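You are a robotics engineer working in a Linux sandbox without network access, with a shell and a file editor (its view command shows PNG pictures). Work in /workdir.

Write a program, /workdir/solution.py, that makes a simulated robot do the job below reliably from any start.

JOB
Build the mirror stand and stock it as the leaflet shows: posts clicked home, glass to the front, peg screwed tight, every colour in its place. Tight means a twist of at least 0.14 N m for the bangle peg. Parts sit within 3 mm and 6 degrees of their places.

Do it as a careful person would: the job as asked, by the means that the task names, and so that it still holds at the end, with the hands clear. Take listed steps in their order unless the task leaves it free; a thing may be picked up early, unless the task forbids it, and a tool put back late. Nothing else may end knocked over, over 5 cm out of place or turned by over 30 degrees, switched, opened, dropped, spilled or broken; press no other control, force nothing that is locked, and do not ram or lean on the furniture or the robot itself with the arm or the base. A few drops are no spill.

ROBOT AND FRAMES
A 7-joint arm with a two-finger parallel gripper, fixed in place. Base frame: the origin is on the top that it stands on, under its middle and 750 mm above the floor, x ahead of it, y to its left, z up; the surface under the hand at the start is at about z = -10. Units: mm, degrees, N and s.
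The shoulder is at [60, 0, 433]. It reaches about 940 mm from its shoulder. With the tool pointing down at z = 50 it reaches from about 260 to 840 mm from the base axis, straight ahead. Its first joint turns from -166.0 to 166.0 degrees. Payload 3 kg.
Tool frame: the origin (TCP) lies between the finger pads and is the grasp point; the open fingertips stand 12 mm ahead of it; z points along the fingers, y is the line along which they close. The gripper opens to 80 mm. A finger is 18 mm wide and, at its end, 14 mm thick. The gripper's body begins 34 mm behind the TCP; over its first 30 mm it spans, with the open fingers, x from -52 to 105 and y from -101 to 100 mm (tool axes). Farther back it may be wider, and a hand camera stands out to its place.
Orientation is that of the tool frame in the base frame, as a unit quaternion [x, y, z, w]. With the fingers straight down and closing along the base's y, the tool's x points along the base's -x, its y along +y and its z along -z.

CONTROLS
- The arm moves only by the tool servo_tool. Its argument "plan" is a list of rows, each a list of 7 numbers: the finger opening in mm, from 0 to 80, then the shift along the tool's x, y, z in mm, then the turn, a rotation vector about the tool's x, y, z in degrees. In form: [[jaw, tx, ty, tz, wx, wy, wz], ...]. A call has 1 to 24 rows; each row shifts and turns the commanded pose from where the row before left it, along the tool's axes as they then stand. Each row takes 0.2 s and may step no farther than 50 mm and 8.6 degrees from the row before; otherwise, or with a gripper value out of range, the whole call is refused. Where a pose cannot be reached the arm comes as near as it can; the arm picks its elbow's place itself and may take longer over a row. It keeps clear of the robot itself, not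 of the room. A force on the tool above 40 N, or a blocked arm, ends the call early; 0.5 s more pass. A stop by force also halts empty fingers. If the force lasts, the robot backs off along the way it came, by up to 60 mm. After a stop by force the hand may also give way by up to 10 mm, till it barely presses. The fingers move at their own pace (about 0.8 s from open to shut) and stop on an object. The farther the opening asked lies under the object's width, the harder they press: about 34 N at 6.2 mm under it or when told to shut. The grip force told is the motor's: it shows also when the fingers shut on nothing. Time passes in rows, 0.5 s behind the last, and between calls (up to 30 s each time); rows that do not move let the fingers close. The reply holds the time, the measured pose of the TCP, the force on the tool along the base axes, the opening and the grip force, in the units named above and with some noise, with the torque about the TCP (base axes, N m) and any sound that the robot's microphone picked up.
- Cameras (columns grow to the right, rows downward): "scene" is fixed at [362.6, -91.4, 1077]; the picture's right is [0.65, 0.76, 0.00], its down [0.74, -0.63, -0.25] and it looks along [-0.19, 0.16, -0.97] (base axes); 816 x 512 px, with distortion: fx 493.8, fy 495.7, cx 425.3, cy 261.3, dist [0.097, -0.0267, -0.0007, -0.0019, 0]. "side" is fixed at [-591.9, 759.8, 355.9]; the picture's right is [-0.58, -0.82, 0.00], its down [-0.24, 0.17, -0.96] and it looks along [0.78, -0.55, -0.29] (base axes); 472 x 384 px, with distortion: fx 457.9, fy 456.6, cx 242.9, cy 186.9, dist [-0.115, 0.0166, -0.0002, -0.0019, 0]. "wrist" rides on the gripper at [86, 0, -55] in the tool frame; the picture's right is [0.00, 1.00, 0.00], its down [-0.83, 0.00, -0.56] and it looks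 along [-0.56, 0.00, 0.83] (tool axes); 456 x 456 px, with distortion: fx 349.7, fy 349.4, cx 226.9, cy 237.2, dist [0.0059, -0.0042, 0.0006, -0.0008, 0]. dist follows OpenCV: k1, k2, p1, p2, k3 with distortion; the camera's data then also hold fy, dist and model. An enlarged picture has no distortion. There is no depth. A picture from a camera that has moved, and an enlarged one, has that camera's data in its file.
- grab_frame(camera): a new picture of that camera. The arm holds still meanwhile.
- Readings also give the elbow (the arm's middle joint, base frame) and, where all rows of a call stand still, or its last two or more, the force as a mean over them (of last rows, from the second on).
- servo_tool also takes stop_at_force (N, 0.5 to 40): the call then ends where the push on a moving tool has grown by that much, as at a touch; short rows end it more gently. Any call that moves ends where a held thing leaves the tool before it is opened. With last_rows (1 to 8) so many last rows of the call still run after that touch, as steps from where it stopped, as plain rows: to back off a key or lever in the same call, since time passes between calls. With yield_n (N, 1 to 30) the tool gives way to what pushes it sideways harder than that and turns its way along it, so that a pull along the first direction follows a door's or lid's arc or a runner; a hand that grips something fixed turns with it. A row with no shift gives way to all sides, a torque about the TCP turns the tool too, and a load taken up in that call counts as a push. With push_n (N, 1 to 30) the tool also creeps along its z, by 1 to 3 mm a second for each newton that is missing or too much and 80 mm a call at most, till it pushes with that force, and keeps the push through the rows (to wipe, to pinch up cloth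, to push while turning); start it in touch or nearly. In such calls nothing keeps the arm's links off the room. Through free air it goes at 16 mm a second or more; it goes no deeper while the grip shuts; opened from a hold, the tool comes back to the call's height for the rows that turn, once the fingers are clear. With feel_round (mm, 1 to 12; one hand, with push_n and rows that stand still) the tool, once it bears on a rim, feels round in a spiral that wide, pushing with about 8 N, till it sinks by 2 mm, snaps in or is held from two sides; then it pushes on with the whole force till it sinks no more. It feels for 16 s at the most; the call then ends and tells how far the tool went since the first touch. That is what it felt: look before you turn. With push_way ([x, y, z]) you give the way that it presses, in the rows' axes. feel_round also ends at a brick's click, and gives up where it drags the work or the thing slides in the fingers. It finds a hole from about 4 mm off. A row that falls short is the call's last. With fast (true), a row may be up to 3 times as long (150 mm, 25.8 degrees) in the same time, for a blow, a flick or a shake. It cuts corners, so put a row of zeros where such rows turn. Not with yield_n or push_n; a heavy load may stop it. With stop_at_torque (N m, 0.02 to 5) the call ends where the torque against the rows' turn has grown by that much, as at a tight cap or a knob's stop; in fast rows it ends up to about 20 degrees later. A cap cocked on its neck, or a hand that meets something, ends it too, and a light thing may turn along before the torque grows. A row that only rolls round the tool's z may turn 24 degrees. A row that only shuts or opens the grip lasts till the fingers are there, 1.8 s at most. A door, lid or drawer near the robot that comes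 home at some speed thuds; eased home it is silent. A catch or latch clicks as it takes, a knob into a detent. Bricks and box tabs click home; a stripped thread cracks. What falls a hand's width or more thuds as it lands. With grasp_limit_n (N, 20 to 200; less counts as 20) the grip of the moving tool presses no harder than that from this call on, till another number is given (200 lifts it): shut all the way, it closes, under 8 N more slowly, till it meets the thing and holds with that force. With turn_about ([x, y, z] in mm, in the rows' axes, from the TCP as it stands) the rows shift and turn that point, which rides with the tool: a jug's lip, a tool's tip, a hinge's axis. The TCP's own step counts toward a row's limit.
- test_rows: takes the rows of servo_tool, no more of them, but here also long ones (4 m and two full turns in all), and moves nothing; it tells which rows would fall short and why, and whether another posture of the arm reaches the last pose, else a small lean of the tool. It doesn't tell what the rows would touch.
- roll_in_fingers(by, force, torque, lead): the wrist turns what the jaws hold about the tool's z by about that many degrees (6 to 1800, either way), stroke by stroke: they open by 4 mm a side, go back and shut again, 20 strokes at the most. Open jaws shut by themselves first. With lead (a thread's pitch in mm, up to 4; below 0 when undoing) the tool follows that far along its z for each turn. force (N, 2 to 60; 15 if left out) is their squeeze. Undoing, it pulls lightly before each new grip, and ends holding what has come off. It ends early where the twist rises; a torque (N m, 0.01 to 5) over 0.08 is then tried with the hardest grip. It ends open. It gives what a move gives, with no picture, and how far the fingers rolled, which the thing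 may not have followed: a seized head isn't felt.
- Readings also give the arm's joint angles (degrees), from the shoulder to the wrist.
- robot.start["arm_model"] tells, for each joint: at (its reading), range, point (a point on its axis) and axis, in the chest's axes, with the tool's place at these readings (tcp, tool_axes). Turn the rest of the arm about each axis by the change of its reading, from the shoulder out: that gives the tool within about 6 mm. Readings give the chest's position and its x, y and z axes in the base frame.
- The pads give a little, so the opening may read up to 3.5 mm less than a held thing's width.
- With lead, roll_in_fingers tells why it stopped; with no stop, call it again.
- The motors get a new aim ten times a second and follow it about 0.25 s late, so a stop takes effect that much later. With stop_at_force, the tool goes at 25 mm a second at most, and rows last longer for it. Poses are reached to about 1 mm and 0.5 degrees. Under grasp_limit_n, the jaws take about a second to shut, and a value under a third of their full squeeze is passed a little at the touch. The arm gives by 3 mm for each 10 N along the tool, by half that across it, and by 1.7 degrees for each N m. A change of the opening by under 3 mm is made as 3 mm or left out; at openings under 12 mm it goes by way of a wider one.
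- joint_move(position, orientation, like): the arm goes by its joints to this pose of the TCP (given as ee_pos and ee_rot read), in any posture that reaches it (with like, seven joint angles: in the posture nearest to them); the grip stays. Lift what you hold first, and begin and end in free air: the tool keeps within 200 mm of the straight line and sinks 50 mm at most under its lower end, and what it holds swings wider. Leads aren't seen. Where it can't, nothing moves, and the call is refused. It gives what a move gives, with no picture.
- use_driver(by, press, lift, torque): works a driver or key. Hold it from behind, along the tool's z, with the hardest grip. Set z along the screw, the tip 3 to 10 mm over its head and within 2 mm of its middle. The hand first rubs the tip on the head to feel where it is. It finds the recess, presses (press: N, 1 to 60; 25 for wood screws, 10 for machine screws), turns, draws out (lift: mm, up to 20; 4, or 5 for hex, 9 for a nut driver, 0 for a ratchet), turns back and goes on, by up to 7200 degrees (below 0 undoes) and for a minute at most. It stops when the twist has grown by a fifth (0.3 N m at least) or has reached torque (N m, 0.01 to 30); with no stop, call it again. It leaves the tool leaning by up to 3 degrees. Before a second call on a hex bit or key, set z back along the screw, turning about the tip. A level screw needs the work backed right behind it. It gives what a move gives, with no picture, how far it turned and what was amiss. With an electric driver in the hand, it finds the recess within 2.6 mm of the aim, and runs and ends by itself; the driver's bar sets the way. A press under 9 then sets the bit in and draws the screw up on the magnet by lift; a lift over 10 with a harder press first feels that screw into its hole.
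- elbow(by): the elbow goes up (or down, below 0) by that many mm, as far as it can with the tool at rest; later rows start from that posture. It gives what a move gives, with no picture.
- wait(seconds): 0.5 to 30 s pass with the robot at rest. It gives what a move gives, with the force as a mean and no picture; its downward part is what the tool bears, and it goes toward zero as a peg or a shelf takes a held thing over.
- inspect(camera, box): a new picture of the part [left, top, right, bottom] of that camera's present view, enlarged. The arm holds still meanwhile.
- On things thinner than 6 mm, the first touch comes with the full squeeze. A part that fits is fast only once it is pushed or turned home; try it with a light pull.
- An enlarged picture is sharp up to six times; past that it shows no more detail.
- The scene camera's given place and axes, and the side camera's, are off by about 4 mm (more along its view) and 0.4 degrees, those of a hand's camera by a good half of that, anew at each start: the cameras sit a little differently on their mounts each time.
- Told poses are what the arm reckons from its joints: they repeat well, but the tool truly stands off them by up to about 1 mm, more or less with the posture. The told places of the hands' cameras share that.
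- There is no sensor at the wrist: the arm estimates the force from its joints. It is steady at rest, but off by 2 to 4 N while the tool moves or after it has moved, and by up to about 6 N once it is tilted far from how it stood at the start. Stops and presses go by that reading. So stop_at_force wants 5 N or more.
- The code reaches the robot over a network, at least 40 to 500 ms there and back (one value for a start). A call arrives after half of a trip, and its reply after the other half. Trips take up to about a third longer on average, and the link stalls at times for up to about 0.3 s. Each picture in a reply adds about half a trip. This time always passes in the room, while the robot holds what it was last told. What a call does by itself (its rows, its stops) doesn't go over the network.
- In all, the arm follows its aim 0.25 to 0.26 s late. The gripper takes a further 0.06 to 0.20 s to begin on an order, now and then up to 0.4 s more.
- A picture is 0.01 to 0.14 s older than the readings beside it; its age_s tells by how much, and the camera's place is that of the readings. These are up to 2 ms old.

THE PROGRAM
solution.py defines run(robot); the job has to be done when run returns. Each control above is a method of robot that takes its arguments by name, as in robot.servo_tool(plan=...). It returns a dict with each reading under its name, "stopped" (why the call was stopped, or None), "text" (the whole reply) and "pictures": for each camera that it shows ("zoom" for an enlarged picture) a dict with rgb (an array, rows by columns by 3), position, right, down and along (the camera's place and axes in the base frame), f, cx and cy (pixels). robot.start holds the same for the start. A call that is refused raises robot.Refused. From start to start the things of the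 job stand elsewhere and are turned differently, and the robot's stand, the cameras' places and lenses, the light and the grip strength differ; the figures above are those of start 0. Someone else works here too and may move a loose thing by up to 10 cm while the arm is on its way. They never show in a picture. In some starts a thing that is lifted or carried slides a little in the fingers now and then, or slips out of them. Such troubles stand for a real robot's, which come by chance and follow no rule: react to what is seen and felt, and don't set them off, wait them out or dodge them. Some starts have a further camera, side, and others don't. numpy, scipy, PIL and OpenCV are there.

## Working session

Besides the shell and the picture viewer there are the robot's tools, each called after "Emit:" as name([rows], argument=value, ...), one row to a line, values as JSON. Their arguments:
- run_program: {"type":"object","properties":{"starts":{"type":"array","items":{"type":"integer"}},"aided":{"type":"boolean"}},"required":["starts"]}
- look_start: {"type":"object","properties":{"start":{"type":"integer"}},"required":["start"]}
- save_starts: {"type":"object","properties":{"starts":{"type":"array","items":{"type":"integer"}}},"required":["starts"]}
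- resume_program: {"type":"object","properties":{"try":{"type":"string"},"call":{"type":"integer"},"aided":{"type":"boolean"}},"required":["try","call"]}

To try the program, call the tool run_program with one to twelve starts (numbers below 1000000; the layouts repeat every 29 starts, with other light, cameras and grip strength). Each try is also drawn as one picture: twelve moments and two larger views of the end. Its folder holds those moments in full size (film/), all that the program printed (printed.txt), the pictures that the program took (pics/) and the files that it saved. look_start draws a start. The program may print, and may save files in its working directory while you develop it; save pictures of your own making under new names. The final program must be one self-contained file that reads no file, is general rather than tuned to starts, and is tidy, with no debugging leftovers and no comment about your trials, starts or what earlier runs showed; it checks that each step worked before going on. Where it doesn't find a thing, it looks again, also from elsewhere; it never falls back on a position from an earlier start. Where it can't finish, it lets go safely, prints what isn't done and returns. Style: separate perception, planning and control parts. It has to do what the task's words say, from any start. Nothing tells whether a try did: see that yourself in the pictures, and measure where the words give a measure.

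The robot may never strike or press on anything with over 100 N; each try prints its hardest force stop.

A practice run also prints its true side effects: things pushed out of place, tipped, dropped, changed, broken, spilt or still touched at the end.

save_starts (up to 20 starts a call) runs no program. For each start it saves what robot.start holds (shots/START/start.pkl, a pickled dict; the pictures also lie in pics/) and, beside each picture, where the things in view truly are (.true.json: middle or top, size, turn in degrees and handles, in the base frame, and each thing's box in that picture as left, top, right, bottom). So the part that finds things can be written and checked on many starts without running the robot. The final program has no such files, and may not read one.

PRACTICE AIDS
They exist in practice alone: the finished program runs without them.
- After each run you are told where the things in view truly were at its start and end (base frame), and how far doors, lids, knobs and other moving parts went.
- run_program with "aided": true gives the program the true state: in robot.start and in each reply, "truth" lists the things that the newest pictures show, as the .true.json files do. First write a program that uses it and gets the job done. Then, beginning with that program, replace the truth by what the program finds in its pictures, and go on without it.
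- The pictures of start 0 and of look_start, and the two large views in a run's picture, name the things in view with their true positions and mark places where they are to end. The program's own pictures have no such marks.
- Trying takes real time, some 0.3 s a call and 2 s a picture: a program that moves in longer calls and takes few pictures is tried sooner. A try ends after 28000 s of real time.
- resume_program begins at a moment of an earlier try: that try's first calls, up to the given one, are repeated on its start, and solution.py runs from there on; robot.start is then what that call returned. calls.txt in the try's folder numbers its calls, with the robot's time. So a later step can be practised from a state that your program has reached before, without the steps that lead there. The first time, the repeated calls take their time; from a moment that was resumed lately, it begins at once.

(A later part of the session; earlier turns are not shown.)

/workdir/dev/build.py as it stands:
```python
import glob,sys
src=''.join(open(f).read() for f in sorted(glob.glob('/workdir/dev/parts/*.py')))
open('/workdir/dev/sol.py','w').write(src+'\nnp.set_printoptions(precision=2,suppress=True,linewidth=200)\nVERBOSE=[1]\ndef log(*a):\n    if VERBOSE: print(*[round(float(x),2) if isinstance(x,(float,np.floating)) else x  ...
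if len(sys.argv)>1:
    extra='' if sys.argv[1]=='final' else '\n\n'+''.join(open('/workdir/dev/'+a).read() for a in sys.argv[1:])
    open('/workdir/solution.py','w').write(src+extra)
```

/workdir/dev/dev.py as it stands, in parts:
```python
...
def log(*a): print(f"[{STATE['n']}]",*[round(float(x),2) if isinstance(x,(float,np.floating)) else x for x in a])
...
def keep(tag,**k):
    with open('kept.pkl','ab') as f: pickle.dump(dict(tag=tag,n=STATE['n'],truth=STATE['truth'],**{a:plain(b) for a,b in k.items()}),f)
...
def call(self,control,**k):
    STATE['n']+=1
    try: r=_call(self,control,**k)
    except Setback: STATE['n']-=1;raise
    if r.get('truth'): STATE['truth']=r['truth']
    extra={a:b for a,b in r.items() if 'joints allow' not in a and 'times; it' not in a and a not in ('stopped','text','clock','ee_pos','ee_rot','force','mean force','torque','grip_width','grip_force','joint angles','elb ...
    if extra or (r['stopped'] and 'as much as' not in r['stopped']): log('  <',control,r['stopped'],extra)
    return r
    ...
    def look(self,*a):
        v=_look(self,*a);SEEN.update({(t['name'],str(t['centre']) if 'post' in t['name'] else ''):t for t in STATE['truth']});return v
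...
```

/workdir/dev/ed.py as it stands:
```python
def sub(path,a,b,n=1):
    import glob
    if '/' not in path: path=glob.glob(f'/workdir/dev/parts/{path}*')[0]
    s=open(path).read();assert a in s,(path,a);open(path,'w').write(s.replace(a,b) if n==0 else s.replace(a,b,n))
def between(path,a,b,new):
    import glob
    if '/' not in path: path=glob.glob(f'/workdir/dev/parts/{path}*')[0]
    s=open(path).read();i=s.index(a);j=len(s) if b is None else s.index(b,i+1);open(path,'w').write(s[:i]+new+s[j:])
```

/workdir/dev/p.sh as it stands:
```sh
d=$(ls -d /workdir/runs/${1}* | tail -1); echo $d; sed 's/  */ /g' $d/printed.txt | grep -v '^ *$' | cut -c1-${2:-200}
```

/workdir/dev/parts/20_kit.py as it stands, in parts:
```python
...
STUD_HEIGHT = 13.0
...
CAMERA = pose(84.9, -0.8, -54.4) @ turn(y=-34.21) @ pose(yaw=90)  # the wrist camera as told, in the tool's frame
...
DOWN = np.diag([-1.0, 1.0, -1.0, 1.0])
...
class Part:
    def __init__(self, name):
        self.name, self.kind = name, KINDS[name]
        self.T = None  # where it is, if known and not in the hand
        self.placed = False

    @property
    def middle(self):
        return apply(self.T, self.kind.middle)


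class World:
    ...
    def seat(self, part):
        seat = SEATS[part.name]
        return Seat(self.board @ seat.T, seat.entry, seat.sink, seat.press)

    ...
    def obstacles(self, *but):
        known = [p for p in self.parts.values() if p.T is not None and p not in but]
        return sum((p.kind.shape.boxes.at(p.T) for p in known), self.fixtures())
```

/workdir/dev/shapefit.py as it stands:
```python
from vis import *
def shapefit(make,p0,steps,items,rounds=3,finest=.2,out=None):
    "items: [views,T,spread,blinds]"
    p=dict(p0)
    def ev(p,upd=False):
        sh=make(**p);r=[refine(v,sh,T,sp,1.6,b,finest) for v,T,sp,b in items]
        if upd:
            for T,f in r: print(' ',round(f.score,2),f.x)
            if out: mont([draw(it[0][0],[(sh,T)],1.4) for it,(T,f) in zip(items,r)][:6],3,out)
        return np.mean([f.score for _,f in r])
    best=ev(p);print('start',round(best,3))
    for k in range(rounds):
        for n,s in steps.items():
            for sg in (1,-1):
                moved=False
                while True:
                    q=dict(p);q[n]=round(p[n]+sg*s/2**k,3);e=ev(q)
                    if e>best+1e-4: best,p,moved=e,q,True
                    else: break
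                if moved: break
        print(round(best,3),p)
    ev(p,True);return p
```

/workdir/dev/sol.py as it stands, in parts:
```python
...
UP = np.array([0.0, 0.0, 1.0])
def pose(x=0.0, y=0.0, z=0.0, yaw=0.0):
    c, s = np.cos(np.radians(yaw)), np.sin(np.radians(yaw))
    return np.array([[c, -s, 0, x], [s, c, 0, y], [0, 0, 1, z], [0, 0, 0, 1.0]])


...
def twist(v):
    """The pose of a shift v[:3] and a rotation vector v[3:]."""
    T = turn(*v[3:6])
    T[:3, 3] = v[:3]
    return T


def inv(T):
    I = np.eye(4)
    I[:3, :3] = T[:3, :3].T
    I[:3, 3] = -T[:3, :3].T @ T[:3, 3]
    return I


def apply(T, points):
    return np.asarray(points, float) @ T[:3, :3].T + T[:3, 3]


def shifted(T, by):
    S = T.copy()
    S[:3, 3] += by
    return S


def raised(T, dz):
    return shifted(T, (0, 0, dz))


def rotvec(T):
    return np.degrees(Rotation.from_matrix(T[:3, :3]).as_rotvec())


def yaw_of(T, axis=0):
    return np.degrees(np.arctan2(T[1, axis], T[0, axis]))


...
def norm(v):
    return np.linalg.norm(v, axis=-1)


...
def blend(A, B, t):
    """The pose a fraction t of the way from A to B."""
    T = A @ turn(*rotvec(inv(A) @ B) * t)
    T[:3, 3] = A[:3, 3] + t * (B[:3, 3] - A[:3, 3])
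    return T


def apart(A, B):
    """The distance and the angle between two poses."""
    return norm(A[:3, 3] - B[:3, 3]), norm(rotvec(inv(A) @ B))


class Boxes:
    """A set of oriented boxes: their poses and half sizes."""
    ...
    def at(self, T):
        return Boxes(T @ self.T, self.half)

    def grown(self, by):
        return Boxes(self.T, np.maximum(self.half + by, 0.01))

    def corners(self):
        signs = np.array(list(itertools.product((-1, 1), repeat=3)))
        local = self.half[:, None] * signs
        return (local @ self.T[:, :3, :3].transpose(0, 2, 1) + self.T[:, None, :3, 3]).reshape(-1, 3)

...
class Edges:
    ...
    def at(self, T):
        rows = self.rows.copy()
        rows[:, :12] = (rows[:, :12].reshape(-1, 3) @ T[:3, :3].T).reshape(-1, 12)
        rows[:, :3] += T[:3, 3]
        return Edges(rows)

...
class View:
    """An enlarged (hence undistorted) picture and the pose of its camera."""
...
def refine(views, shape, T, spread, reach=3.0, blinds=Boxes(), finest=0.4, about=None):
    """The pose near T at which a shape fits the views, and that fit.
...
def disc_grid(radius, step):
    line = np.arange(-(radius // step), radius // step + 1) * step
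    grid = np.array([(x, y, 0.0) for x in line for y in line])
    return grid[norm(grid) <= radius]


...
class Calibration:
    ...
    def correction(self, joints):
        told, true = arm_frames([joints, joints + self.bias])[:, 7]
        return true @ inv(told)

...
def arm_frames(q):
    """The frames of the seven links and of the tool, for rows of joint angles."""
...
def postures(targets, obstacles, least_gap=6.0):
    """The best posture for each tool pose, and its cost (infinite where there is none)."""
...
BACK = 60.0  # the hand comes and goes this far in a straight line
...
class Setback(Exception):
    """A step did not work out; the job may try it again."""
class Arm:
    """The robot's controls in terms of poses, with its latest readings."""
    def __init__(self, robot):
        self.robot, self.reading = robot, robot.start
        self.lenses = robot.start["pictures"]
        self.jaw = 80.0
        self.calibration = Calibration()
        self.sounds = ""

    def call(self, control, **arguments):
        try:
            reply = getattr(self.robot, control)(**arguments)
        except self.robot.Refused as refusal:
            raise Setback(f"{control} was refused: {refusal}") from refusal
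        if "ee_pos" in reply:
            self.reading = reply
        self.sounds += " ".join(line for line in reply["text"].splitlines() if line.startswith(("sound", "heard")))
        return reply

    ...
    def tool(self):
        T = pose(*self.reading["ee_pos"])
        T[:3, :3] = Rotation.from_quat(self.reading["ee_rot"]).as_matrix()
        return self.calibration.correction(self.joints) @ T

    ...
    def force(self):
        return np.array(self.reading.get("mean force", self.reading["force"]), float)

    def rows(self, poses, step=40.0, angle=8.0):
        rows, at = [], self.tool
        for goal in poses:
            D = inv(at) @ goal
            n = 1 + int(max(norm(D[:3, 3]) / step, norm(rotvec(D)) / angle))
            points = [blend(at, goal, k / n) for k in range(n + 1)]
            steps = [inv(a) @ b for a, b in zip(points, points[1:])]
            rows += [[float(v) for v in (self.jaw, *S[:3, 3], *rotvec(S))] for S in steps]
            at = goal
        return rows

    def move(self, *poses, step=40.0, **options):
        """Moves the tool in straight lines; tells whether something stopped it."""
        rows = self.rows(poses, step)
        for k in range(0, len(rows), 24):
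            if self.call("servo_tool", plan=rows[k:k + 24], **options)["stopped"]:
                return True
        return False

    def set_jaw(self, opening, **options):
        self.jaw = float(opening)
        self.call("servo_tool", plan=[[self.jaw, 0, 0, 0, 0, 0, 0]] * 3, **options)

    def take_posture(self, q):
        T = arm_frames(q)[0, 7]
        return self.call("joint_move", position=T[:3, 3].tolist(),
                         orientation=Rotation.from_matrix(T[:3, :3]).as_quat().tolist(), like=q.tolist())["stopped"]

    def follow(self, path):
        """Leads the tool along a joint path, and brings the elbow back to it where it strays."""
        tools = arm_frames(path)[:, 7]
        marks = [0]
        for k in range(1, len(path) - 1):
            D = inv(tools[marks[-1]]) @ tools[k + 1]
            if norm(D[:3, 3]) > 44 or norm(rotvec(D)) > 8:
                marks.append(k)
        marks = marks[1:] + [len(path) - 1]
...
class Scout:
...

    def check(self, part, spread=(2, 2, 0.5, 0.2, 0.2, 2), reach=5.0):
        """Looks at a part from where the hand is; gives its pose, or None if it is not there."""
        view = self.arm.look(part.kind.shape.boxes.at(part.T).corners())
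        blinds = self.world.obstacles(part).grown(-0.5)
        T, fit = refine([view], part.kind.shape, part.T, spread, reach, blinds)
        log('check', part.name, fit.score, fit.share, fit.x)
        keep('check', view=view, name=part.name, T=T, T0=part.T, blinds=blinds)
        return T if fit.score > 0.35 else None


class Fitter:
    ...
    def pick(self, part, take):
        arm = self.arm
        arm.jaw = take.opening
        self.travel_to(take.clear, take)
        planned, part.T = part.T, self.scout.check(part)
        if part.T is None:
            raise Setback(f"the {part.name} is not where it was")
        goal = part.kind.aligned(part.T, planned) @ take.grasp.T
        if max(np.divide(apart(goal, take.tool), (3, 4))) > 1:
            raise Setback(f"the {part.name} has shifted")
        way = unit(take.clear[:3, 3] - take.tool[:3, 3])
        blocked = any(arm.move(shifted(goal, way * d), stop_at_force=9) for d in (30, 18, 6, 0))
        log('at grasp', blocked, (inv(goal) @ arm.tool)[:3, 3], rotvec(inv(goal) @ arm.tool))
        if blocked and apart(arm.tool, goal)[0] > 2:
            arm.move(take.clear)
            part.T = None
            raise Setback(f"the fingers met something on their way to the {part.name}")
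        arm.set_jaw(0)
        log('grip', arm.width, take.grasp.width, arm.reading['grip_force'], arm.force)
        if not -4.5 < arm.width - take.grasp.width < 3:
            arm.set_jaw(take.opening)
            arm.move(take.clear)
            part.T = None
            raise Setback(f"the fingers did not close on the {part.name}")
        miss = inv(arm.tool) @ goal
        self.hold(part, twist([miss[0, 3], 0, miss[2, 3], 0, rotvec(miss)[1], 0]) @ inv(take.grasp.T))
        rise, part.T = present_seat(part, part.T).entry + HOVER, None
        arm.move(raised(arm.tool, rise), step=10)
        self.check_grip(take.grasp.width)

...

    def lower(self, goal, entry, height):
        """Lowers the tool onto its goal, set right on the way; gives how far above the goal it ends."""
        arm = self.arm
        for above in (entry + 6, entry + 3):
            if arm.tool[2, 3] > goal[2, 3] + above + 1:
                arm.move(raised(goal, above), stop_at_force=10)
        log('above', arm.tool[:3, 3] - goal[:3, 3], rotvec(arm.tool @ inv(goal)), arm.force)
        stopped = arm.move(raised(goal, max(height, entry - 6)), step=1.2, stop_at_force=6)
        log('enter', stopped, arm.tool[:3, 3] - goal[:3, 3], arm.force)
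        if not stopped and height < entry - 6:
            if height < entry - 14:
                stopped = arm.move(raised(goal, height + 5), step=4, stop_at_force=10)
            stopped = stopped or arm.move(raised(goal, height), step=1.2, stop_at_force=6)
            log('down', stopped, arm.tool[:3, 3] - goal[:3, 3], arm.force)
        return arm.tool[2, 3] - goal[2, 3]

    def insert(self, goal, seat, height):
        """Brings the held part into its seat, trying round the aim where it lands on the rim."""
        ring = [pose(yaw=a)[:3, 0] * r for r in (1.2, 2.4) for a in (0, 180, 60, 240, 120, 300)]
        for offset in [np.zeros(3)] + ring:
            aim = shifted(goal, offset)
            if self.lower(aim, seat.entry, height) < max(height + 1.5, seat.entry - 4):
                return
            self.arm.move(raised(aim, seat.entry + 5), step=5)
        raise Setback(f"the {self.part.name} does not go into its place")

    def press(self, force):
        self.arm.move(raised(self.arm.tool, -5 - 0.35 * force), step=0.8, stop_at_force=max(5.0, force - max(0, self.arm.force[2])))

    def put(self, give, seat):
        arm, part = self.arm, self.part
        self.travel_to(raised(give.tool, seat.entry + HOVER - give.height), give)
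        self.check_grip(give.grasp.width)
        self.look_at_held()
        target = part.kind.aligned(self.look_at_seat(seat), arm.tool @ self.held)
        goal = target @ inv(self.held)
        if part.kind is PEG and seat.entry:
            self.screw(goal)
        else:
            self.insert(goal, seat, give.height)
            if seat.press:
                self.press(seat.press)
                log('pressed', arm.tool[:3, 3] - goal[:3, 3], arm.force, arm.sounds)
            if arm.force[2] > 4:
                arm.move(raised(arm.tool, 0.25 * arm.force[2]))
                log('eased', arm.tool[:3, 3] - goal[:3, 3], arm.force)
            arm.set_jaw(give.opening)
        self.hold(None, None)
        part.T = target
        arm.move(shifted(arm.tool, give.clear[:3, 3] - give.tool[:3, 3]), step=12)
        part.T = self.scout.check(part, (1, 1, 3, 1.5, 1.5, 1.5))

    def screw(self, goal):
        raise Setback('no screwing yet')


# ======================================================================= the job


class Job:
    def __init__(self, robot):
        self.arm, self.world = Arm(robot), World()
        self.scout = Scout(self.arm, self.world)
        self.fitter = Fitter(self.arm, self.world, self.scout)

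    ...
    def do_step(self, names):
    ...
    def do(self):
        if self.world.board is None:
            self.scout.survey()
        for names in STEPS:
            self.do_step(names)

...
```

Emit:
run_program(starts=[16], aided=true)

```text
start 16: the program ran to its end; ended at 43 s after 35 calls; force stops 0; side effects: none; picture: runs/012_start16/film.png
truly, at the start (base frame, mm): mirror middle [344.0, 345.0, 65.0], turned -90.0 degrees; top rail middle [159.0, 343.0, 17.0], turned -90.0 degrees; bangle middle [400.0, -374.0, 11.0], turned -87.0 degrees; lipstick rack middle [218.0, -289.0, 17.0], turned -87.0 degrees; brush holder middle [247.0, -398.0, 25.0], turned -87.0 degrees; red lipstick middle [296.0, -353.0, 39.0], turned -98.0 degrees; pink lipstick middle [279.0, -318.0, 39.0], turned 174.0 degrees; orange lipstick middle [334.0, -358.0, 39.0], turned -87.0 degrees; purple lipstick middle [390.0, -447.0, 33.0], turned 113.0 degrees; teal nail polish middle [338.0, -238.0, 36.0], turned -87.0 degrees; yellow nail polish middle [292.0, -224.0, 36.0], turned -75.0 degrees; black powder brush middle [403.0, -234.0, 64.0], turned -87.0 degrees; white blusher brush middle [406.0, -289.0, 64.0], turned -87.0 degrees; grooved post middle [244.0, 404.0, 77.0], turned -90.0 degrees; grooved post middle [244.0, 344.0, 77.0], turned -90.0 degrees; bangle peg middle [245.0, 274.0, 29.0], turned 90.0 degrees
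truly, at the end (base frame, mm): mirror middle [344.0, 345.0, 65.0], turned -90.0 degrees; top rail middle [159.0, 343.0, 17.0], turned -90.0 degrees; bangle middle [400.0, -374.0, 11.0], turned -87.0 degrees; lipstick rack middle [218.0, -289.0, 17.0], turned -87.0 degrees; red lipstick middle [296.0, -353.0, 39.0], turned -98.0 degrees; pink lipstick middle [279.0, -318.0, 39.0], turned 174.0 degrees; orange lipstick middle [334.0, -358.0, 39.0], turned -87.0 degrees; purple lipstick middle [390.0, -447.0, 33.0], turned 113.0 degrees; teal nail polish middle [338.0, -238.0, 36.0], turned -87.0 degrees; yellow nail polish middle [292.0, -224.0, 36.0], turned -75.0 degrees; black powder brush middle [403.0, -234.0, 64.0], turned -87.0 degrees; white blusher brush middle [406.0, -289.0, 64.0], turned -87.0 degrees; grooved post middle [244.0, 404.0, 77.0], turned -90.0 degrees; grooved post middle [244.0, 344.0, 77.0], turned -90.0 degrees; bangle peg middle [245.0, 274.0, 29.0], turned 90.0 degrees; mirror base middle [319.0, 2.0, 14.0], turned -87.0 degrees
                                                                                                                                                                                                                                                                                                                                                                                                                                                                                                                                                                                                                                                                                                                                                                                                                                                                                                                                                                                                                                                                                                                                                                                                                                                                                                                                                                          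                                                                                                                                                                                                                                                                                                                                                                                                                                                                                                                                                                                                                                                                                                                                                                                                                                                                                                                                   
open: ['first post', 'second post', 'mirror', 'top rail', 'bangle peg', 'brush holder', 'lipstick rack', 'red lipstick', 'pink lipstick', 'orange lipstick', 'purple lipstick', 'teal nail polish', 'yellow nail polish', 'bangle', 'black powder brush', 'white blusher brush'] 29 s
```

```bash
cd /workdir && sh dev/p.sh 012 170
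```

```text
/workdir/runs/012_start16
[1] posture [-0.1 0.3 -0. ] [-0.11 -0.11 -0.11] [-2. -1.3 1.4] [0.12, -0.25, 0.08]
[2] still [0.2 0.1 0.1] [-0. -0.11 -0.11] [-1.99 -1.26 1.4 ] [0.13, -0.25, 0.08]
[3] d20 [-0.4 -0. 0.2] [-0.11 -0.11 -0.11] [-1.2 1.7 1.6] [-0.17, -0.03, 0.09]
[4] d3 [-0.6 -0.2 -0.3] [-0.11 -0.11 -0.11] [-2.4 0.6 1.8] [-0.02, -0.24, 0.08]
[5] d3 [-0.5 -0.1 -0.8] [-0.11 -0.11 -0.11] [-1.5 -0.9 1.7] [0.26, -0.13, 0.09]
[6] still [-0.4 -0.1 -0.5] [-0.11 -0.11 -0.11] [-1.5 -0.96 1.64] [0.25, -0.13, 0.09]
[7] d1 [-0.4 -0.1 0.5] [-0.11 -0.11 -0.11] [-1.5 -0.9 1.7] [0.26, -0.13, 0.09]
[8] d8x1 [-0.6 -0.1 0.2] [-0.11 -0.11 -0.11] [-1.1 -0.8 3. ] [0.06, -0.11, 0.08]
[9] d8x1 [ 0.2 -0.1 0.1] [-0.11 -0.11 -0.11] [-2. -0.4 2.9] [0.0, -0.15, 0.16]
[10] x.5 [ 0.5 0.1 -0.3] [-0.11 -0.11 -0.11] [-2.6 -0.4 2.3] [-0.02, -0.19, 0.14]
[11] y.5 [-0.6 0.1 -0.4] [-0.11 -0.11 -0.11] [-2.6 -0.4 2.3] [0.02, -0.17, 0.13]
[12] w.3 [-0.2 0.1 -0.4] [-0.04 0.27 0.18] [-3.1 -0.4 0.3] [0.03, -0.17, 0.23]
[13] still [-0.2 -0. -0.3] [-0.04 0.27 0.18] [-3.08 -0.43 0.28] [0.04, -0.17, 0.21]
[14] u8 [-0.44 0.16 0. ] [-0.04 0.27 0.3 ] [-2. -0.7 0.6] [-0.01, -0.11, 0.08]
[15] d2 [-0.33 0.37 -0.4 ] [-0.04 0.27 0.18] [-2.5 -1. 0.7] [-0.02, -0.15, 0.1]
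[16] d2 [-0.22 0.28 -0.1 ] [-0.04 0.16 0.19] [-3.1 -1. 1.8] [0.01, -0.26, 0.11]
[17] d2 [-0.21 0.19 0.2 ] [-0.04 0.27 0.18] [-3.4 -0.7 1.6] [0.02, -0.25, 0.14]
[18] posture [-0.1 0. 0. ] [-0.16 -0. 0.08] [-1.8 -1. 1.9] [0.17, -0.16, 0.1]
[19] still [0.1 0.2 0.1] [-0.16 -0. -0. ] [-1.98 -1.07 1.88] [0.18, -0.18, 0.11]
[20] d20 [ 0.3 -0.1 -0.4] [-0.16 -0. -0. ] [-2.8 -1.2 1.2] [0.15, -0.23, 0.13]
[21] d3 [ 0. -0.3 0.1] [-0.16 -0. -0. ] [-2.6 -2.2 2.7] [0.17, -0.23, 0.12]
[22] d3 [ 0.1 -0.4 0.2] [-0.16 -0. -0. ] [-2.8 -2.6 3.6] [0.28, -0.25, 0.09]
[23] still [ 0.1 -0.5 0.2] [-0.16 -0. -0. ] [-2.77 -2.61 3.6 ] [0.27, -0.24, 0.11]
[24] d1 [ 0.1 -0.2 0.2] [-0.16 -0. -0. ] [-1.9 -2.2 3.2] [0.26, -0.15, 0.15]
[25] d8x1 [ 0.2 -0.2 0.1] [-0.32 -0. -0. ] [-3.2 -2.3 1.4] [0.32, -0.17, 0.25]
[26] d8x1 [-0.5 -0.2 -0.1] [-0.32 -0. -0. ] [-2.2 -0.1 0.8] [0.04, -0.11, 0.22]
[27] x.5 [-0.3 0.3 -0.3] [-0.32 -0. -0. ] [-1.5 -0.2 0.4] [0.05, -0.05, 0.17]
[28] y.5 [ 0.2 0.4 -0.1] [-0.32 -0. -0. ] [-1.9 -1.2 1.1] [0.15, -0.06, 0.16]
[29] w.3 [0.2 0.4 0. ] [-0.02 0.3 0.3 ] [-1.9 -2.5 0.3] [0.29, -0.1, 0.1]
[30] still [ 0.1 0.4 -0.1] [-0.02 0.3 0.3 ] [-1.94 -2.48 0.37] [0.3, -0.08, 0.09]
[31] u8 [0.24 0.26 0. ] [ 0.06 0.22 -0.11] [-1.9 -2. 1.8] [0.3, -0.03, 0.09]
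[32] d2 [ 0.03 0.27 -0.3 ] [ 0.06 0.22 -0.19] [-3.3 -2.2 1.3] [0.29, -0.2, 0.13]
[33] d2 [-0.08 0.28 0.1 ] [ 0.06 0.22 -0.19] [-3. -1.8 1.1] [0.28, -0.18, 0.08]
[34] d2 [ 0.01 0.29 -0.2 ] [ 0.06 0.22 -0.19] [-4.4 -1.9 0.7] [0.32, -0.25, 0.17]
ENDED joint_move was refused: it found no way there; nothing moved
[34] MARK 29 s
open: ['first post', 'second post', 'mirror', 'top rail', 'bangle peg', 'brush holder', 'lipstick rack', 'red lipstick', 'pink lipstick', 'orange lipstick', 'purple lipst
```

```bash
cd /workdir && cat > dev/x3.py <<'E'
def run(robot):
    job=Job(robot);arm=job.arm
    for place,yaw in (((370,95,200),25),):
        T=pose(*place,yaw)@DOWN
        q,c=postures([T],Boxes());arm.take_posture(q[0]);C=arm_frames(q[0])[0,7]
        def show(tag):
            p=arm.call('grab_frame',camera='wrist')['pictures']['wrist'];V=View(p).told@inv(CAMERA)
            log(tag,arm.tool[:3,3]-C[:3,3],rotvec(inv(C)@arm.tool),V[:3,3]-C[:3,3],rotvec(inv(C)@V),arm.joints,arm.force)
            return p
        p=show('posture');print(p['right'],p['position'])
        def go(tag,rows,**k):
            nonlocal C
            arm.call('servo_tool',plan=[[80,*r] for r in rows],**k)
            for r in rows: C=C@twist(r)
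            show(tag)
        Z=[0]*6
        go('d20',[[0,0,20,0,0,0]])
        for _ in range(4): go('d.3',[[0,0,.3,0,0,0]])
        for _ in range(4): go('x.3',[[.3,0,0,0,0,0]])
        for _ in range(4): go('x-.3',[[-.3,0,0,0,0,0]])
        for _ in range(4): go('wy.2',[[0,0,0,0,.2,0]])
        for _ in range(4): go('wy-.2',[[0,0,0,0,-.2,0]])
        for _ in range(3): go('wx.2',[[0,0,0,.2,0,0]])
        for _ in range(3): go('wz.2',[[0,0,0,0,0,.2]])
        for _ in range(4): go('d3',[[0,0,3,0,0,0]])
    arm.move(raised(arm.tool,100))
    for k in (dict(by=60,lead=1.25,force=10),dict(by=200,lead=1.25,force=10,torque=.16)):
        try:
            r=arm.call('roll_in_fingers',**k);print(r['text'])
        except Setback as e: print(e)
E
python3 dev/build.py x3.py dev.py
```

```text
(no output)
```

Emit:
run_program(starts=[16], aided=true)

```text
start 16: the program ran to its end; ended at 39 s after 67 calls; force stops 0; side effects: none; picture: runs/013_start16/film.png
truly, at the start (base frame, mm): mirror middle [344.0, 345.0, 65.0], turned -90.0 degrees; top rail middle [159.0, 343.0, 17.0], turned -90.0 degrees; bangle middle [400.0, -374.0, 11.0], turned -87.0 degrees; lipstick rack middle [218.0, -289.0, 17.0], turned -87.0 degrees; brush holder middle [247.0, -398.0, 25.0], turned -87.0 degrees; red lipstick middle [296.0, -353.0, 39.0], turned -98.0 degrees; pink lipstick middle [279.0, -318.0, 39.0], turned 174.0 degrees; orange lipstick middle [334.0, -358.0, 39.0], turned -87.0 degrees; purple lipstick middle [390.0, -447.0, 33.0], turned 113.0 degrees; teal nail polish middle [338.0, -238.0, 36.0], turned -87.0 degrees; yellow nail polish middle [292.0, -224.0, 36.0], turned -75.0 degrees; black powder brush middle [403.0, -234.0,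 64.0], turned -87.0 degrees; white blusher brush middle [406.0, -289.0, 64.0], turned -87.0 degrees; grooved post middle [244.0, 404.0, 77.0], turned -90.0 degrees; grooved post middle [244.0, 344.0, 77.0], turned -90.0 degrees; bangle peg middle [245.0, 274.0, 29.0], turned 90.0 degrees
truly, at the end (base frame, mm): mirror middle [344.0, 345.0, 65.0], turned -90.0 degrees; top rail middle [159.0, 343.0, 17.0], turned -90.0 degrees; bangle middle [400.0, -374.0, 11.0], turned -87.0 degrees; lipstick rack middle [218.0, -289.0, 17.0], turned -87.0 degrees; brush holder middle [247.0, -398.0, 25.0], turned -87.0 degrees; red lipstick middle [296.0, -353.0, 39.0], turned -98.0 degrees; pink lipstick middle [279.0, -318.0, 39.0], turned 174.0 degrees; orange lipstick middle [334.0, -358.0, 39.0], turned -87.0 degrees; purple lipstick middle [390.0, -447.0, 33.0], turned 113.0 degrees; teal nail polish middle [338.0, -238.0, 36.0], turned -87.0 degrees; yellow nail polish middle [292.0, -224.0, 36.0], turned -75.0 degrees; black powder brush middle [403.0, -234.0, 64.0], turned -87.0 degrees; white blusher brush middle [406.0, -289.0, 64.0], turned -87.0 degrees; grooved post middle [244.0, 404.0, 77.0], turned -90.0 degrees; grooved post middle [244.0, 344.0, 77.0], turned -90.0 degrees; bangle peg middle [245.0, 274.0, 29.0], turned 90.0 degrees
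                                                                                                                                                                                                                                                                                                                                                                                                                                                                                                                                                                                                                                                                                                                                                                                                                                                                                                                                                                                                                                                                                                                                                                                                                                                                                                                                                                                                                                                                                                                                                                                                                                                                                                                                                                                                                                                                                                                                                                                                                                                                                                                                                                                                                                                                                                             
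open: ['first post', 'second post', 'mirror', 'top rail', 'bangle peg', 'brush holder', 'lipstick rack', 'red lipstick', 'pink lipstick', 'orange lipstick', 'purple lipstick', 'teal nail polish', 'yellow nail polish', 'bangle', 'black powder brush', 'white blusher brush'] 39 s
```

```bash
cd /workdir && sh dev/p.sh 013 190
```

```text
/workdir/runs/013_start16
[2] < grab_frame None {'taken': ''}
[2] posture [ 0.1 -0.3 -0.5] [-0. 0. 0.29] [ 0.28 -0.05 -0.46] [-0.08 -0.09 0.35] [ 15.4 -4.9 1.7 169.5 0.6 15.4 -8.1] [-2.3 -1.4 1.3]
[-0.42 0.91 0. ] [293.4 58.7 253.8]
[4] < grab_frame None {'taken': ''}
[4] d20 [-0.1 0.4 -0.1] [-0. 0. 0.18] [ 0.33 -0.08 0.05] [-0.07 -0.03 0.34] [ 15.3 0.2 1.8 169. 0.1 10.9 -7.8] [-2.3 -0.7 1.5]
[6] < grab_frame None {'taken': ''}
[6] d.3 [-0.1 0.4 0.4] [-0. 0. 0.18] [0.27 0.01 0.51] [-0.07 -0.07 0.36] [ 15.3 0.1 1.8 169.1 0.1 10.8 -7.8] [-2.3 -0.7 1.5]
[8] < grab_frame None {'taken': ''}
[8] d.3 [-0.2 -0. -0.1] [-0. 0. 0.18] [-0.04 0.19 -0.05] [-0.08 -0.1 0.32] [ 15.3 0.4 1.8 169. 0.1 10.6 -7.8] [-3.2 -0.1 1.4]
[10] < grab_frame None {'taken': ''}
[10] d.3 [-0.2 -0. 0.2] [-0. 0. 0.18] [-0.04 0.19 0.24] [-0.08 -0.09 0.32] [ 15.3 0.4 1.8 169. 0.1 10.6 -7.8] [-3.1 -0.2 1.5]
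[12] < grab_frame None {'taken': ''}
[12] d.3 [-0.2 -0. 0.5] [-0. 0. 0.18] [-0.14 0.19 0.54] [-0.08 -0.09 0.32] [ 15.3 0.4 1.8 169. 0.1 10.6 -7.8] [-3.1 -0.1 1.5]
[14] < grab_frame None {'taken': ''}
[14] x.3 [0.07 0.13 0.5 ] [-0. 0. 0.18] [0.13 0.31 0.54] [-0.09 -0.09 0.32] [ 15.3 0.4 1.8 169. 0.1 10.6 -7.8] [-3.2 -0.1 1.5]
[16] < grab_frame None {'taken': ''}
[16] x.3 [0.14 0.05 0.1 ] [-0. 0. 0.18] [ 0.12 -0.07 0.46] [-0.08 -0.11 0.33] [ 15.3 0.3 1.7 169.1 0.1 10.5 -7.9] [-3. 0. 2.1]
[18] < grab_frame None {'taken': ''}
[18] x.3 [ 0.32 0.28 -0. ] [-0. 0. 0.18] [0.37 0.07 0.43] [-0.09 -0.09 0.32] [ 15.3 0.4 1.8 169.1 0.1 10.6 -7.8] [-3. -0.2 2.1]
[20] < grab_frame None {'taken': ''}
[20] x.3 [ 0.59 0.41 -0. ] [-0. 0. 0.18] [0.64 0.19 0.44] [-0.08 -0.09 0.32] [ 15.3 0.4 1.8 169.1 0.1 10.6 -7.8] [-3. -0.1 2.1]
[22] < grab_frame None {'taken': ''}
[22] x-.3 [ 0.32 0.28 -0. ] [-0. 0. 0.18] [0.37 0.07 0.44] [-0.08 -0.09 0.32] [ 15.3 0.4 1.8 169.1 0.1 10.6 -7.8] [-3.1 -0.1 2.1]
[24] < grab_frame None {'taken': ''}
[24] x-.3 [ 0.04 0.15 -0. ] [-0. 0. 0.18] [ 0.1 -0.06 0.44] [-0.08 -0.09 0.32] [ 15.3 0.4 1.8 169.1 0.1 10.6 -7.8] [-3. -0.2 2.1]
[26] < grab_frame None {'taken': ''}
[26] x-.3 [-0.23 0.03 -0. ] [-0. 0. 0.18] [-0.17 -0.19 0.44] [-0.08 -0.09 0.32] [ 15.3 0.4 1.8 169.1 0.1 10.6 -7.8] [-3.1 -0.2 2.1]
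[28] < grab_frame None {'taken': ''}
[28] x-.3 [-0.5 -0.1 -0. ] [-0. 0. 0.18] [-0.44 -0.31 0.44] [-0.08 -0.09 0.32] [ 15.3 0.4 1.8 169.1 0.1 10.6 -7.8] [-3.1 -0.2 2.2]
[30] < grab_frame None {'taken': ''}
[30] wy.2 [-0.5 -0.1 -0. ] [-0. -0.2 0.18] [-0.44 -0.31 0.44] [-0.08 -0.29 0.32] [ 15.3 0.4 1.8 169.1 0.1 10.6 -7.8] [-3.1 -0.2 2.2]
[32] < grab_frame None {'taken': ''}
[32] wy.2 [-0.5 -0.1 -0. ] [-0. -0.4 0.18] [-0.44 -0.31 0.44] [-0.09 -0.49 0.32] [ 15.3 0.4 1.8 169.1 0.1 10.6 -7.8] [-3. -0.2 2.1]
[34] < grab_frame None {'taken': ''}
[34] wy.2 [-0.5 -0.1 -0.1] [-0.15 0.07 0.18] [-0.31 -0.35 0.35] [-0.15 0.05 0.32] [ 15.3 0.4 1.7 168.7 0. 11.7 -7.7] [-2.6 -0.2 1.9]
[36] < grab_frame None {'taken': ''}
[36] wy.2 [-0.3 -0. -0. ] [-0.15 -0.13 0.18] [-0.19 -0.25 0.38] [-0.15 -0.17 0.32] [ 15.3 0.4 1.7 168.7 0. 11.7 -7.8] [-2.6 -0.1 1.8]
[38] < grab_frame None {'taken': ''}
[38] wy-.2 [-0.3 -0. -0. ] [-0.15 0.07 0.18] [-0.19 -0.25 0.38] [-0.15 0.03 0.32] [ 15.3 0.4 1.7 168.7 0. 11.7 -7.8] [-2.6 -0.1 1.8]
[40] < grab_frame None {'taken': ''}
[40] wy-.2 [-0.3 -0. -0. ] [-0.15 0.27 0.18] [-0.19 -0.25 0.38] [-0.15 0.23 0.32] [ 15.3 0.4 1.7 168.7 0. 11.7 -7.8] [-2.6 -0.1 1.8]
[42] < grab_frame None {'taken': ''}
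[42] wy-.2 [-0.3 -0.1 0.1] [-0. -0.2 0.18] [-0.23 -0.33 0.55] [-0.07 -0.3 0.33] [ 15.3 0.4 1.8 169.1 0.1 10.5 -7.8] [-2.8 -0.7 1.1]
[44] < grab_frame None {'taken': ''}
[44] wy-.2 [-0.5 -0.1 -0. ] [-0. 0. 0.18] [-0.36 -0.34 0.5 ] [-0.07 -0.07 0.32] [ 15.3 0.4 1.8 169.1 0.1 10.6 -7.8] [-2.7 -0.8 1.1]
[46] < grab_frame None {'taken': ''}
[46] wx.2 [-0.5 -0.1 -0. ] [-0.2 0. 0.18] [-0.35 -0.34 0.51] [-0.27 -0.07 0.32] [ 15.3 0.4 1.8 169.1 0.1 10.6 -7.8] [-2.7 -0.7 1.1]
[48] < grab_frame None {'taken': ''}
[48] wx.2 [-0.5 -0.1 -0. ] [-0.4 0. 0.18] [-0.35 -0.34 0.51] [-0.47 -0.07 0.32] [ 15.3 0.4 1.8 169.1 0.1 10.6 -7.8] [-2.8 -0.7 1.1]
[50] < grab_frame None {'taken': ''}
[50] wx.2 [-0.5 0.1 -0. ] [0.07 0.15 0.18] [-0.41 0.12 0.13] [ 0.05 -0.02 0.33] [ 15.1 0.4 1.4 169.1 -3.8 10.6 -4.6] [-2.9 0. 1. ]
[52] < grab_frame None {'taken': ''}
[52] wz.2 [-0.5 0.1 -0.1] [ 0.07 0.15 -0.02] [-0.52 0.13 0.02] [ 0.04 -0.02 0.12] [ 15.1 0.4 1.4 169.1 -3.7 10.5 -4.6] [-2.9 0. 0.9]
[54] < grab_frame None {'taken': ''}
[54] wz.2 [-0.5 0.1 -0.1] [ 0.07 0.15 -0.22] [-0.52 0.13 0.12] [ 0.04 -0.02 -0.08] [ 15.1 0.4 1.4 169.1 -3.7 10.6 -4.6] [-2.9 0. 0.9]
[56] < grab_frame None {'taken': ''}
[56] wz.2 [-0.5 0.1 -0.1] [0.07 0.15 0.16] [-0.52 -0.13 0.41] [ 0.02 -0. 0.22] [ 15.1 0.4 1.4 169.1 -3.7 10.6 -4.1] [-2.8 -0.2 0.7]
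[58] < grab_frame None {'taken': ''}
[58] d3 [-0.61 0.03 0.5 ] [0.07 0.15 0.16] [-0.46 0.35 0.55] [0.03 0.04 0.24] [ 15.1 1.1 1.3 169. -4.1 10. -3.9] [-2.3 -0.2 1.9]
[60] < grab_frame None {'taken': ''}
[60] d3 [-0.03 -0.24 0.1 ] [0.07 0.15 0.16] [ 0.23 -0.5 0.37] [0.04 0.02 0.22] [ 15. 2. 1.2 168.8 -4.5 9.3 -3.6] [-1.2 -1.4 2.2]
[62] < grab_frame None {'taken': ''}
[62] d3 [ 0.36 -0.31 -0. ] [0.07 0.15 0.16] [ 0.15 -0.47 0.21] [ 0.05 -0. 0.23] [ 15. 2.9 1. 168.6 -5. 8.5 -3.3] [-2.4 -0.7 1.9]
[64] < grab_frame None {'taken': ''}
[64] d3 [-0.05 -0.49 -0.2 ] [0.07 0.15 0.16] [ 0.11 -0.46 0.17] [0.04 0.03 0.23] [ 15. 3.7 0.9 168.5 -5.5 7.9 -2.9] [-2.9 -1.2 1.3]
[66] < roll_in_fingers the jaws are shut, and hold nothing {'fingers rolled': 0.0, 'strokes': 0}
clock: 36.5
ee_pos: [369.6, 94.5, 266.3]
ee_rot: [-0.211, 0.977, -0.004, 0.001]
force: [-2.8, -0.9, 2.1]
mean force: [-2.79, -0.93, 2.11]
torque: [0.25, -0.23, 0.18]
grip_width: 0.0
grip_force: 24.1
joint angles: [15.7, -20.9, 1.6, 169.4, 0.1, 31.4, -7.2]
elbow: [25.0, -7.1, 758.1]
chest position: [-0.1, 0.1, 432.9]
chest axes: [[1.0, 0.0, 0.0], [0.0, 1.0, 0.0], [0.0, 0.0, 1.0]]
fingers rolled: 0.0
strokes: 0
stopped: the jaws are shut, and hold nothing
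[67] < roll_in_fingers the jaws are shut, and hold nothing {'fingers rolled': 0.0, 'strokes': 0}
clock: 38.6
ee_pos: [369.6, 94.5, 266.3]
ee_rot: [-0.211, 0.977, -0.004, 0.001]
force: [-2.7, -0.9, 2.1]
mean force: [-2.8, -0.91, 2.11]
torque: [0.25, -0.22, 0.17]
grip_width: 0.0
grip_force: 23.9
joint angles: [15.7, -20.9, 1.6, 169.4, 0.1, 31.4, -7.2]
elbow: [25.0, -7.1, 758.1]
chest position: [-0.1, 0.1, 432.9]
chest axes: [[1.0, 0.0, 0.0], [0.0, 1.0, 0.0], [0.0, 0.0, 1.0]]
fingers rolled: 0.0
strokes: 0
stopped: the jaws are shut, and hold nothing
[67] MARK 39 s
open: ['first post', 'second post', 'mirror', 'top rail', 'bangle peg', 'brush holder', 'lipstick rack', 'red lipstick', 'pink lipstick', 'orange lipstick', 'purple lipstick', 'teal nail pol
```

```bash
cd /workdir
python3 - <<'E'
import sys;sys.path.insert(0,'dev')
from ed import *
sub('60','''        self.sounds = ""

''','''        self.sounds = ""
        self.aim = self.told  # the commanded pose, from which the rows go on

''')
between('60','        self.sounds += ','    @property\n    def joints','''        self.sounds += str(reply.get("heard", ""))
        return reply

    @property
    def told(self):
        T = pose(*self.reading["ee_pos"])
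        T[:3, :3] = Rotation.from_quat(self.reading["ee_rot"]).as_matrix()
        return T

    @property
    def tool(self):
        return self.calibration.correction(self.joints) @ self.told

''')
between('60','    def rows(','    def set_jaw','''    def move(self, *poses, step=40.0, **options):
        """Moves the tool in straight lines; tells whether something stopped it."""
        points = [self.aim]
        for goal in inv(self.calibration.correction(self.joints)) @ np.array(poses):
            n = 1 + int(max(np.divide(apart(points[-1], goal), (step, 8.0))))
            points += [blend(points[-1], goal, k / n) for k in range(1, n + 1)]
        for k in range(0, len(points) - 1, 24):
            part = points[k:k + 25]
            steps = [inv(a) @ b for a, b in zip(part, part[1:])]
            plan = [[float(v) for v in (self.jaw, *S[:3, 3], *rotvec(S))] for S in steps]
            stopped = self.call("servo_tool", plan=plan, **options)["stopped"]
            self.aim = part[-1]
            if stopped:
                passed = [blend(a, b, t) for a, b in zip(part, part[1:]) for t in np.linspace(0, 1, 200 // len(steps))]
                self.aim = min(passed, key=lambda T: np.hypot(*apart(T, self.told)))
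            if max(np.divide(apart(self.aim, self.told), (4.0, 1.5))) > 1: log('astray', apart(self.aim, self.told), self.reading['text'][-200:])
            if stopped:
                return True
        return False

    def align(self, goal):
        """Goes to a pose by way of a slight twist, since the arm leaves out turns of under half a degree."""
        return self.move(goal @ pose(yaw=1.3), goal @ pose(yaw=1.3), goal)

''')
sub('60','''        return self.call("joint_move", position=T[:3, 3].tolist(),
                         orientation=Rotation.from_matrix(T[:3, :3]).as_quat().tolist(), like=q.tolist())["stopped"]
''','''        reply = self.call("joint_move", position=T[:3, 3].tolist(),
                          orientation=Rotation.from_matrix(T[:3, :3]).as_quat().tolist(), like=q.tolist())
        self.aim = self.told
        return reply["stopped"]
''')
sub('/workdir/dev/dev.py',"if 'joints allow' not in a and","if not a.startswith('stopped in row') and a!='taken' and 'joints allow' not in a and")
E
grep -h -o "[^'{]*joints allow[^}]*" runs/0*/printed.txt | head -3; grep -h -o "[^'{]*times; it[^}]*" runs/0*/printed.txt | head -2;  grep -h -o "stopped in row[^}]*" runs/011*/printed.txt | head -2; grep -h -i "short" runs/0*/printed.txt | cut -c1-400 | head -5
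```

```text
, "joints allow a turn about the tool's z of", 'chest position', 'chest axes', 'truth', 'pictures'])
joints allow a turn about the tool's z of: [140.0, -220.0]
joints allow a turn about the tool's z of: [100.0, -240.0]
4.67 times; it has an f, cx and cy of its own
1.03 times; it has an f, cx and cy of its own': ''
stopped in row 5: the force on the tool changed by as much as was asked; the commanded pose now lies on the row's line, as far along as the tool got {'stopped in row 5': "the force on the tool changed by as much as was asked; the commanded pose now lies on the row's line, as far along as the tool got"
stopped in row 11: the force on the tool changed by as much as was asked; the commanded pose now lies on the row's line, as far along as the tool got {'heard': 'snap', 'stopped in row 11': "the force on the tool changed by as much as was asked; the commanded pose now lies on the row's line, as far along as the tool got"
[178, 0, 15] 0 0 {'stopped': None, 'text': 'would fall short: row 1 (row 1: joint 1, 2 at its end (1 is at the shoulder); short by 467.0 mm and 113.0 degrees; no clear posture reaches the last pose from here)', 'would fall short': 'row 1 (row 1: joint 1, 2 at its end (1 is at the shoulder); short by 467.0 mm and 113.0 degrees; no clear posture reaches the last pose from here)', 'pictures': {}} 30.
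[178, 0, 15] 0 30 {'stopped': None, 'text': 'would fall short: row 1 (row 1: joint 1, 2 at its end (1 is at the shoulder); short by 466.0 mm and 120.0 degrees; no clear posture reaches the last pose from here; it does with the tool turned by [-18.0, 21.0, 11.0] degrees about the base axes)', 'would fall short': 'row 1 (row 1: joint 1, 2 at its end (1 is at the shoulder); short by 466.0 mm and 120.
[178, 0, 15] 0 -30 {'stopped': None, 'text': 'would fall short: row 1 (row 1: joint 1, 2 at its end (1 is at the shoulder); short by 467.0 mm and 112.0 degrees; no clear posture reaches the last pose from here)', 'would fall short': 'row 1 (row 1: joint 1, 2 at its end (1 is at the shoulder); short by 467.0 mm and 112.0 degrees; no clear posture reaches the last pose from here)', 'pictures': {}} 3
[178, -17, 15] 90 0 {'stopped': None, 'text': 'would fall short: row 1 (row 1: joint 1, 2 at its end (1 is at the shoulder); short by 453.0 mm and 26.0 degrees; no clear posture reaches the last pose from here)', 'would fall short': 'row 1 (row 1: joint 1, 2 at its end (1 is at the shoulder); short by 453.0 mm and 26.0 degrees; no clear posture reaches the last pose from here)', 'pictures': {}} 31
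[-130, 130, 300] 135 0 {'stopped': None, 'text': 'would fall short: row 1 (row 1: joint 1, 2 at its end (1 is at the shoulder); short by 597.0 mm and 25.0 degrees; no clear posture reaches the last pose from here)', 'would fall short': 'row 1 (row 1: joint 1, 2 at its end (1 is at the shoulder); short by 597.0 mm and 25.0 degrees; no clear posture reaches the last pose from here)', 'pictures': {}}
```

```bash
cd /workdir && python3 - <<'E'
import sys;sys.path.insert(0,'dev')
from ed import *
between('60','            if max(np.divide(apart(self.aim, self.told), (4.0, 1.5)))','    def set_jaw','''                return True
            if norm(self.force) < 10:
                self.mind_offset(3.5, 1.2)
        return False

    def mind_offset(self, distance, angle):
        """Takes the measured pose for the commanded one if they differ by this much; tells whether they did."""
        differ = max(np.divide(apart(self.aim, self.told), (distance, angle))) > 1
        if differ:
            log('offset', self.told[:3, 3] - self.aim[:3, 3], rotvec(inv(self.aim) @ self.told))
            self.aim = self.told
        return differ

    def align(self, goal):
        """Goes to a pose in free air exactly: by way of a slight twist, since the arm leaves out very small turns."""
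        for _ in range(2):
            self.move(goal @ pose(yaw=1.2), goal @ pose(yaw=1.2), goal)
            if not self.mind_offset(0.9, 0.22):
                break

''')
between('62','    def check(',None,'''    def check(self, part, spread=(2, 2, 0.5, 0.2, 0.2, 2)):
        """Looks at a part from where the hand is; gives its pose, or None if it is not there."""
        view = self.arm.look(part.kind.shape.boxes.at(part.T).corners())
        blinds = self.world.obstacles(part).grown(-0.5)
        fits = [refine([view], part.kind.shape, shifted(part.T, by), spread, 3.0, blinds, 0.35) for by in disc_grid(4.5, 3)]
        T, fit = max(fits, key=lambda item: item[1].score - apart(item[0], part.T)[0] / 100)
        log('check', part.name, fit.score, fit.share, T[:3, 3] - part.T[:3, 3], rotvec(T @ inv(part.T)))
        keep('check', view=view, name=part.name, T=T, T0=part.T, blinds=blinds)
        return T if fit.score > 0.3 else None
''')
sub('64','''        blocked = any(arm.move(shifted(goal, way * d), stop_at_force=9) for d in (30, 18, 6, 0))
''','''        arm.align(shifted(goal, way * BACK))
        blocked = arm.move(goal, step=5, stop_at_force=9)
''')
between('64','    def lower(','    def put(','''    def lower(self, goal, entry, height):
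        """Lowers the tool toward its goal, slowly where the part enters and lands; gives how far above the goal it ends."""
        arm = self.arm
        arm.align(raised(goal, entry + 5))
        log('above', arm.tool[:3, 3] - goal[:3, 3], rotvec(arm.tool @ inv(goal)), arm.force)
        stopped = arm.move(raised(goal, max(height, entry - 6)), step=1.2, stop_at_force=6)
        log('enter', stopped, arm.tool[:3, 3] - goal[:3, 3], arm.force)
        if not stopped and height < entry - 6:
            if height < entry - 14:
                stopped = arm.move(raised(goal, height + 5), step=4, stop_at_force=10)
            stopped = stopped or arm.move(raised(goal, height), step=1.2, stop_at_force=6)
            log('down', stopped, arm.tool[:3, 3] - goal[:3, 3], arm.force)
        return arm.tool[2, 3] - goal[2, 3]

    def insert(self, goal, seat, height):
        """Brings the held part into its seat, trying round the aim where it lands on the rim."""
        ring = [pose(yaw=a)[:3, 0] * r for r in (1.2, 2.4) for a in (0, 180, 60, 240, 120, 300)]
        for offset in [np.zeros(3)] + ring:
            if self.lower(shifted(goal, pose(yaw=yaw_of(goal))[:3, :3] @ offset), seat.entry, height) < max(height + 1.5, seat.entry - 4):
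                return
            self.arm.move(raised(self.arm.tool, 5), step=5)
        raise Setback(f"the {self.part.name} does not go into its place")

    def press(self, force):
        self.arm.nudge(-UP * (5 + 0.35 * force), step=0.8, stop_at_force=max(5.0, force - max(0, self.arm.force[2])))

''')
sub('64','''            if arm.force[2] > 4:
                arm.move(raised(arm.tool, 0.25 * arm.force[2]))
                log('eased', arm.tool[:3, 3] - goal[:3, 3], arm.force)
''','')
sub('64',"self.arm.move(raised(self.arm.tool, 5), step=5)","self.arm.nudge(5 * UP)")
sub('64',"arm.move(raised(arm.tool, rise), step=10)","arm.nudge(rise * UP, step=10)")
sub('64',"arm.move(shifted(arm.tool, give.clear[:3, 3] - give.tool[:3, 3]), step=12)","arm.nudge(give.clear[:3, 3] - give.tool[:3, 3], step=12)")
sub('60','''    def mind_offset(''','''    def nudge(self, by, **options):
        return self.move(shifted(self.calibration.correction(self.joints) @ self.aim, by), **options)

    def mind_offset(''')
between('64','    def screw(',None,'''    def screw(self, goal):
        arm = self.arm
        log('peg', self.lower(goal, STUD_HEIGHT, 0))
        for k in (dict(by=60), dict(by=90), dict(by=200), dict(by=720, torque=0.17), dict(by=1800, torque=0.17), dict(by=1800, torque=0.17)):
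            r = arm.call('roll_in_fingers', lead=1.25, force=15, **k)
            log(k, arm.tool[:3, 3] - goal[:3, 3], rotvec(inv(goal) @ arm.tool), arm.force, r['torque'], arm.width, r['clock'])
            arm.look(apply(arm.tool, [(0, 0, 30)]), 40)
            log([t for t in STATE['truth'] if 'peg' in t['name']])
            if r['stopped'] and 'torque' in k: break
        arm.aim = arm.told
        arm.set_jaw(55)
''')
E
cat > dev/x3.py <<'E'
def run(robot):
    job=Job(robot)
    job.do_step(('bangle peg',))
    job.do()
E
echo '{"aided":1,"resume":["011_start16",46]}' > dev/cfg.json; python3 dev/build.py x3.py dev.py
```

```text
(no output)
```

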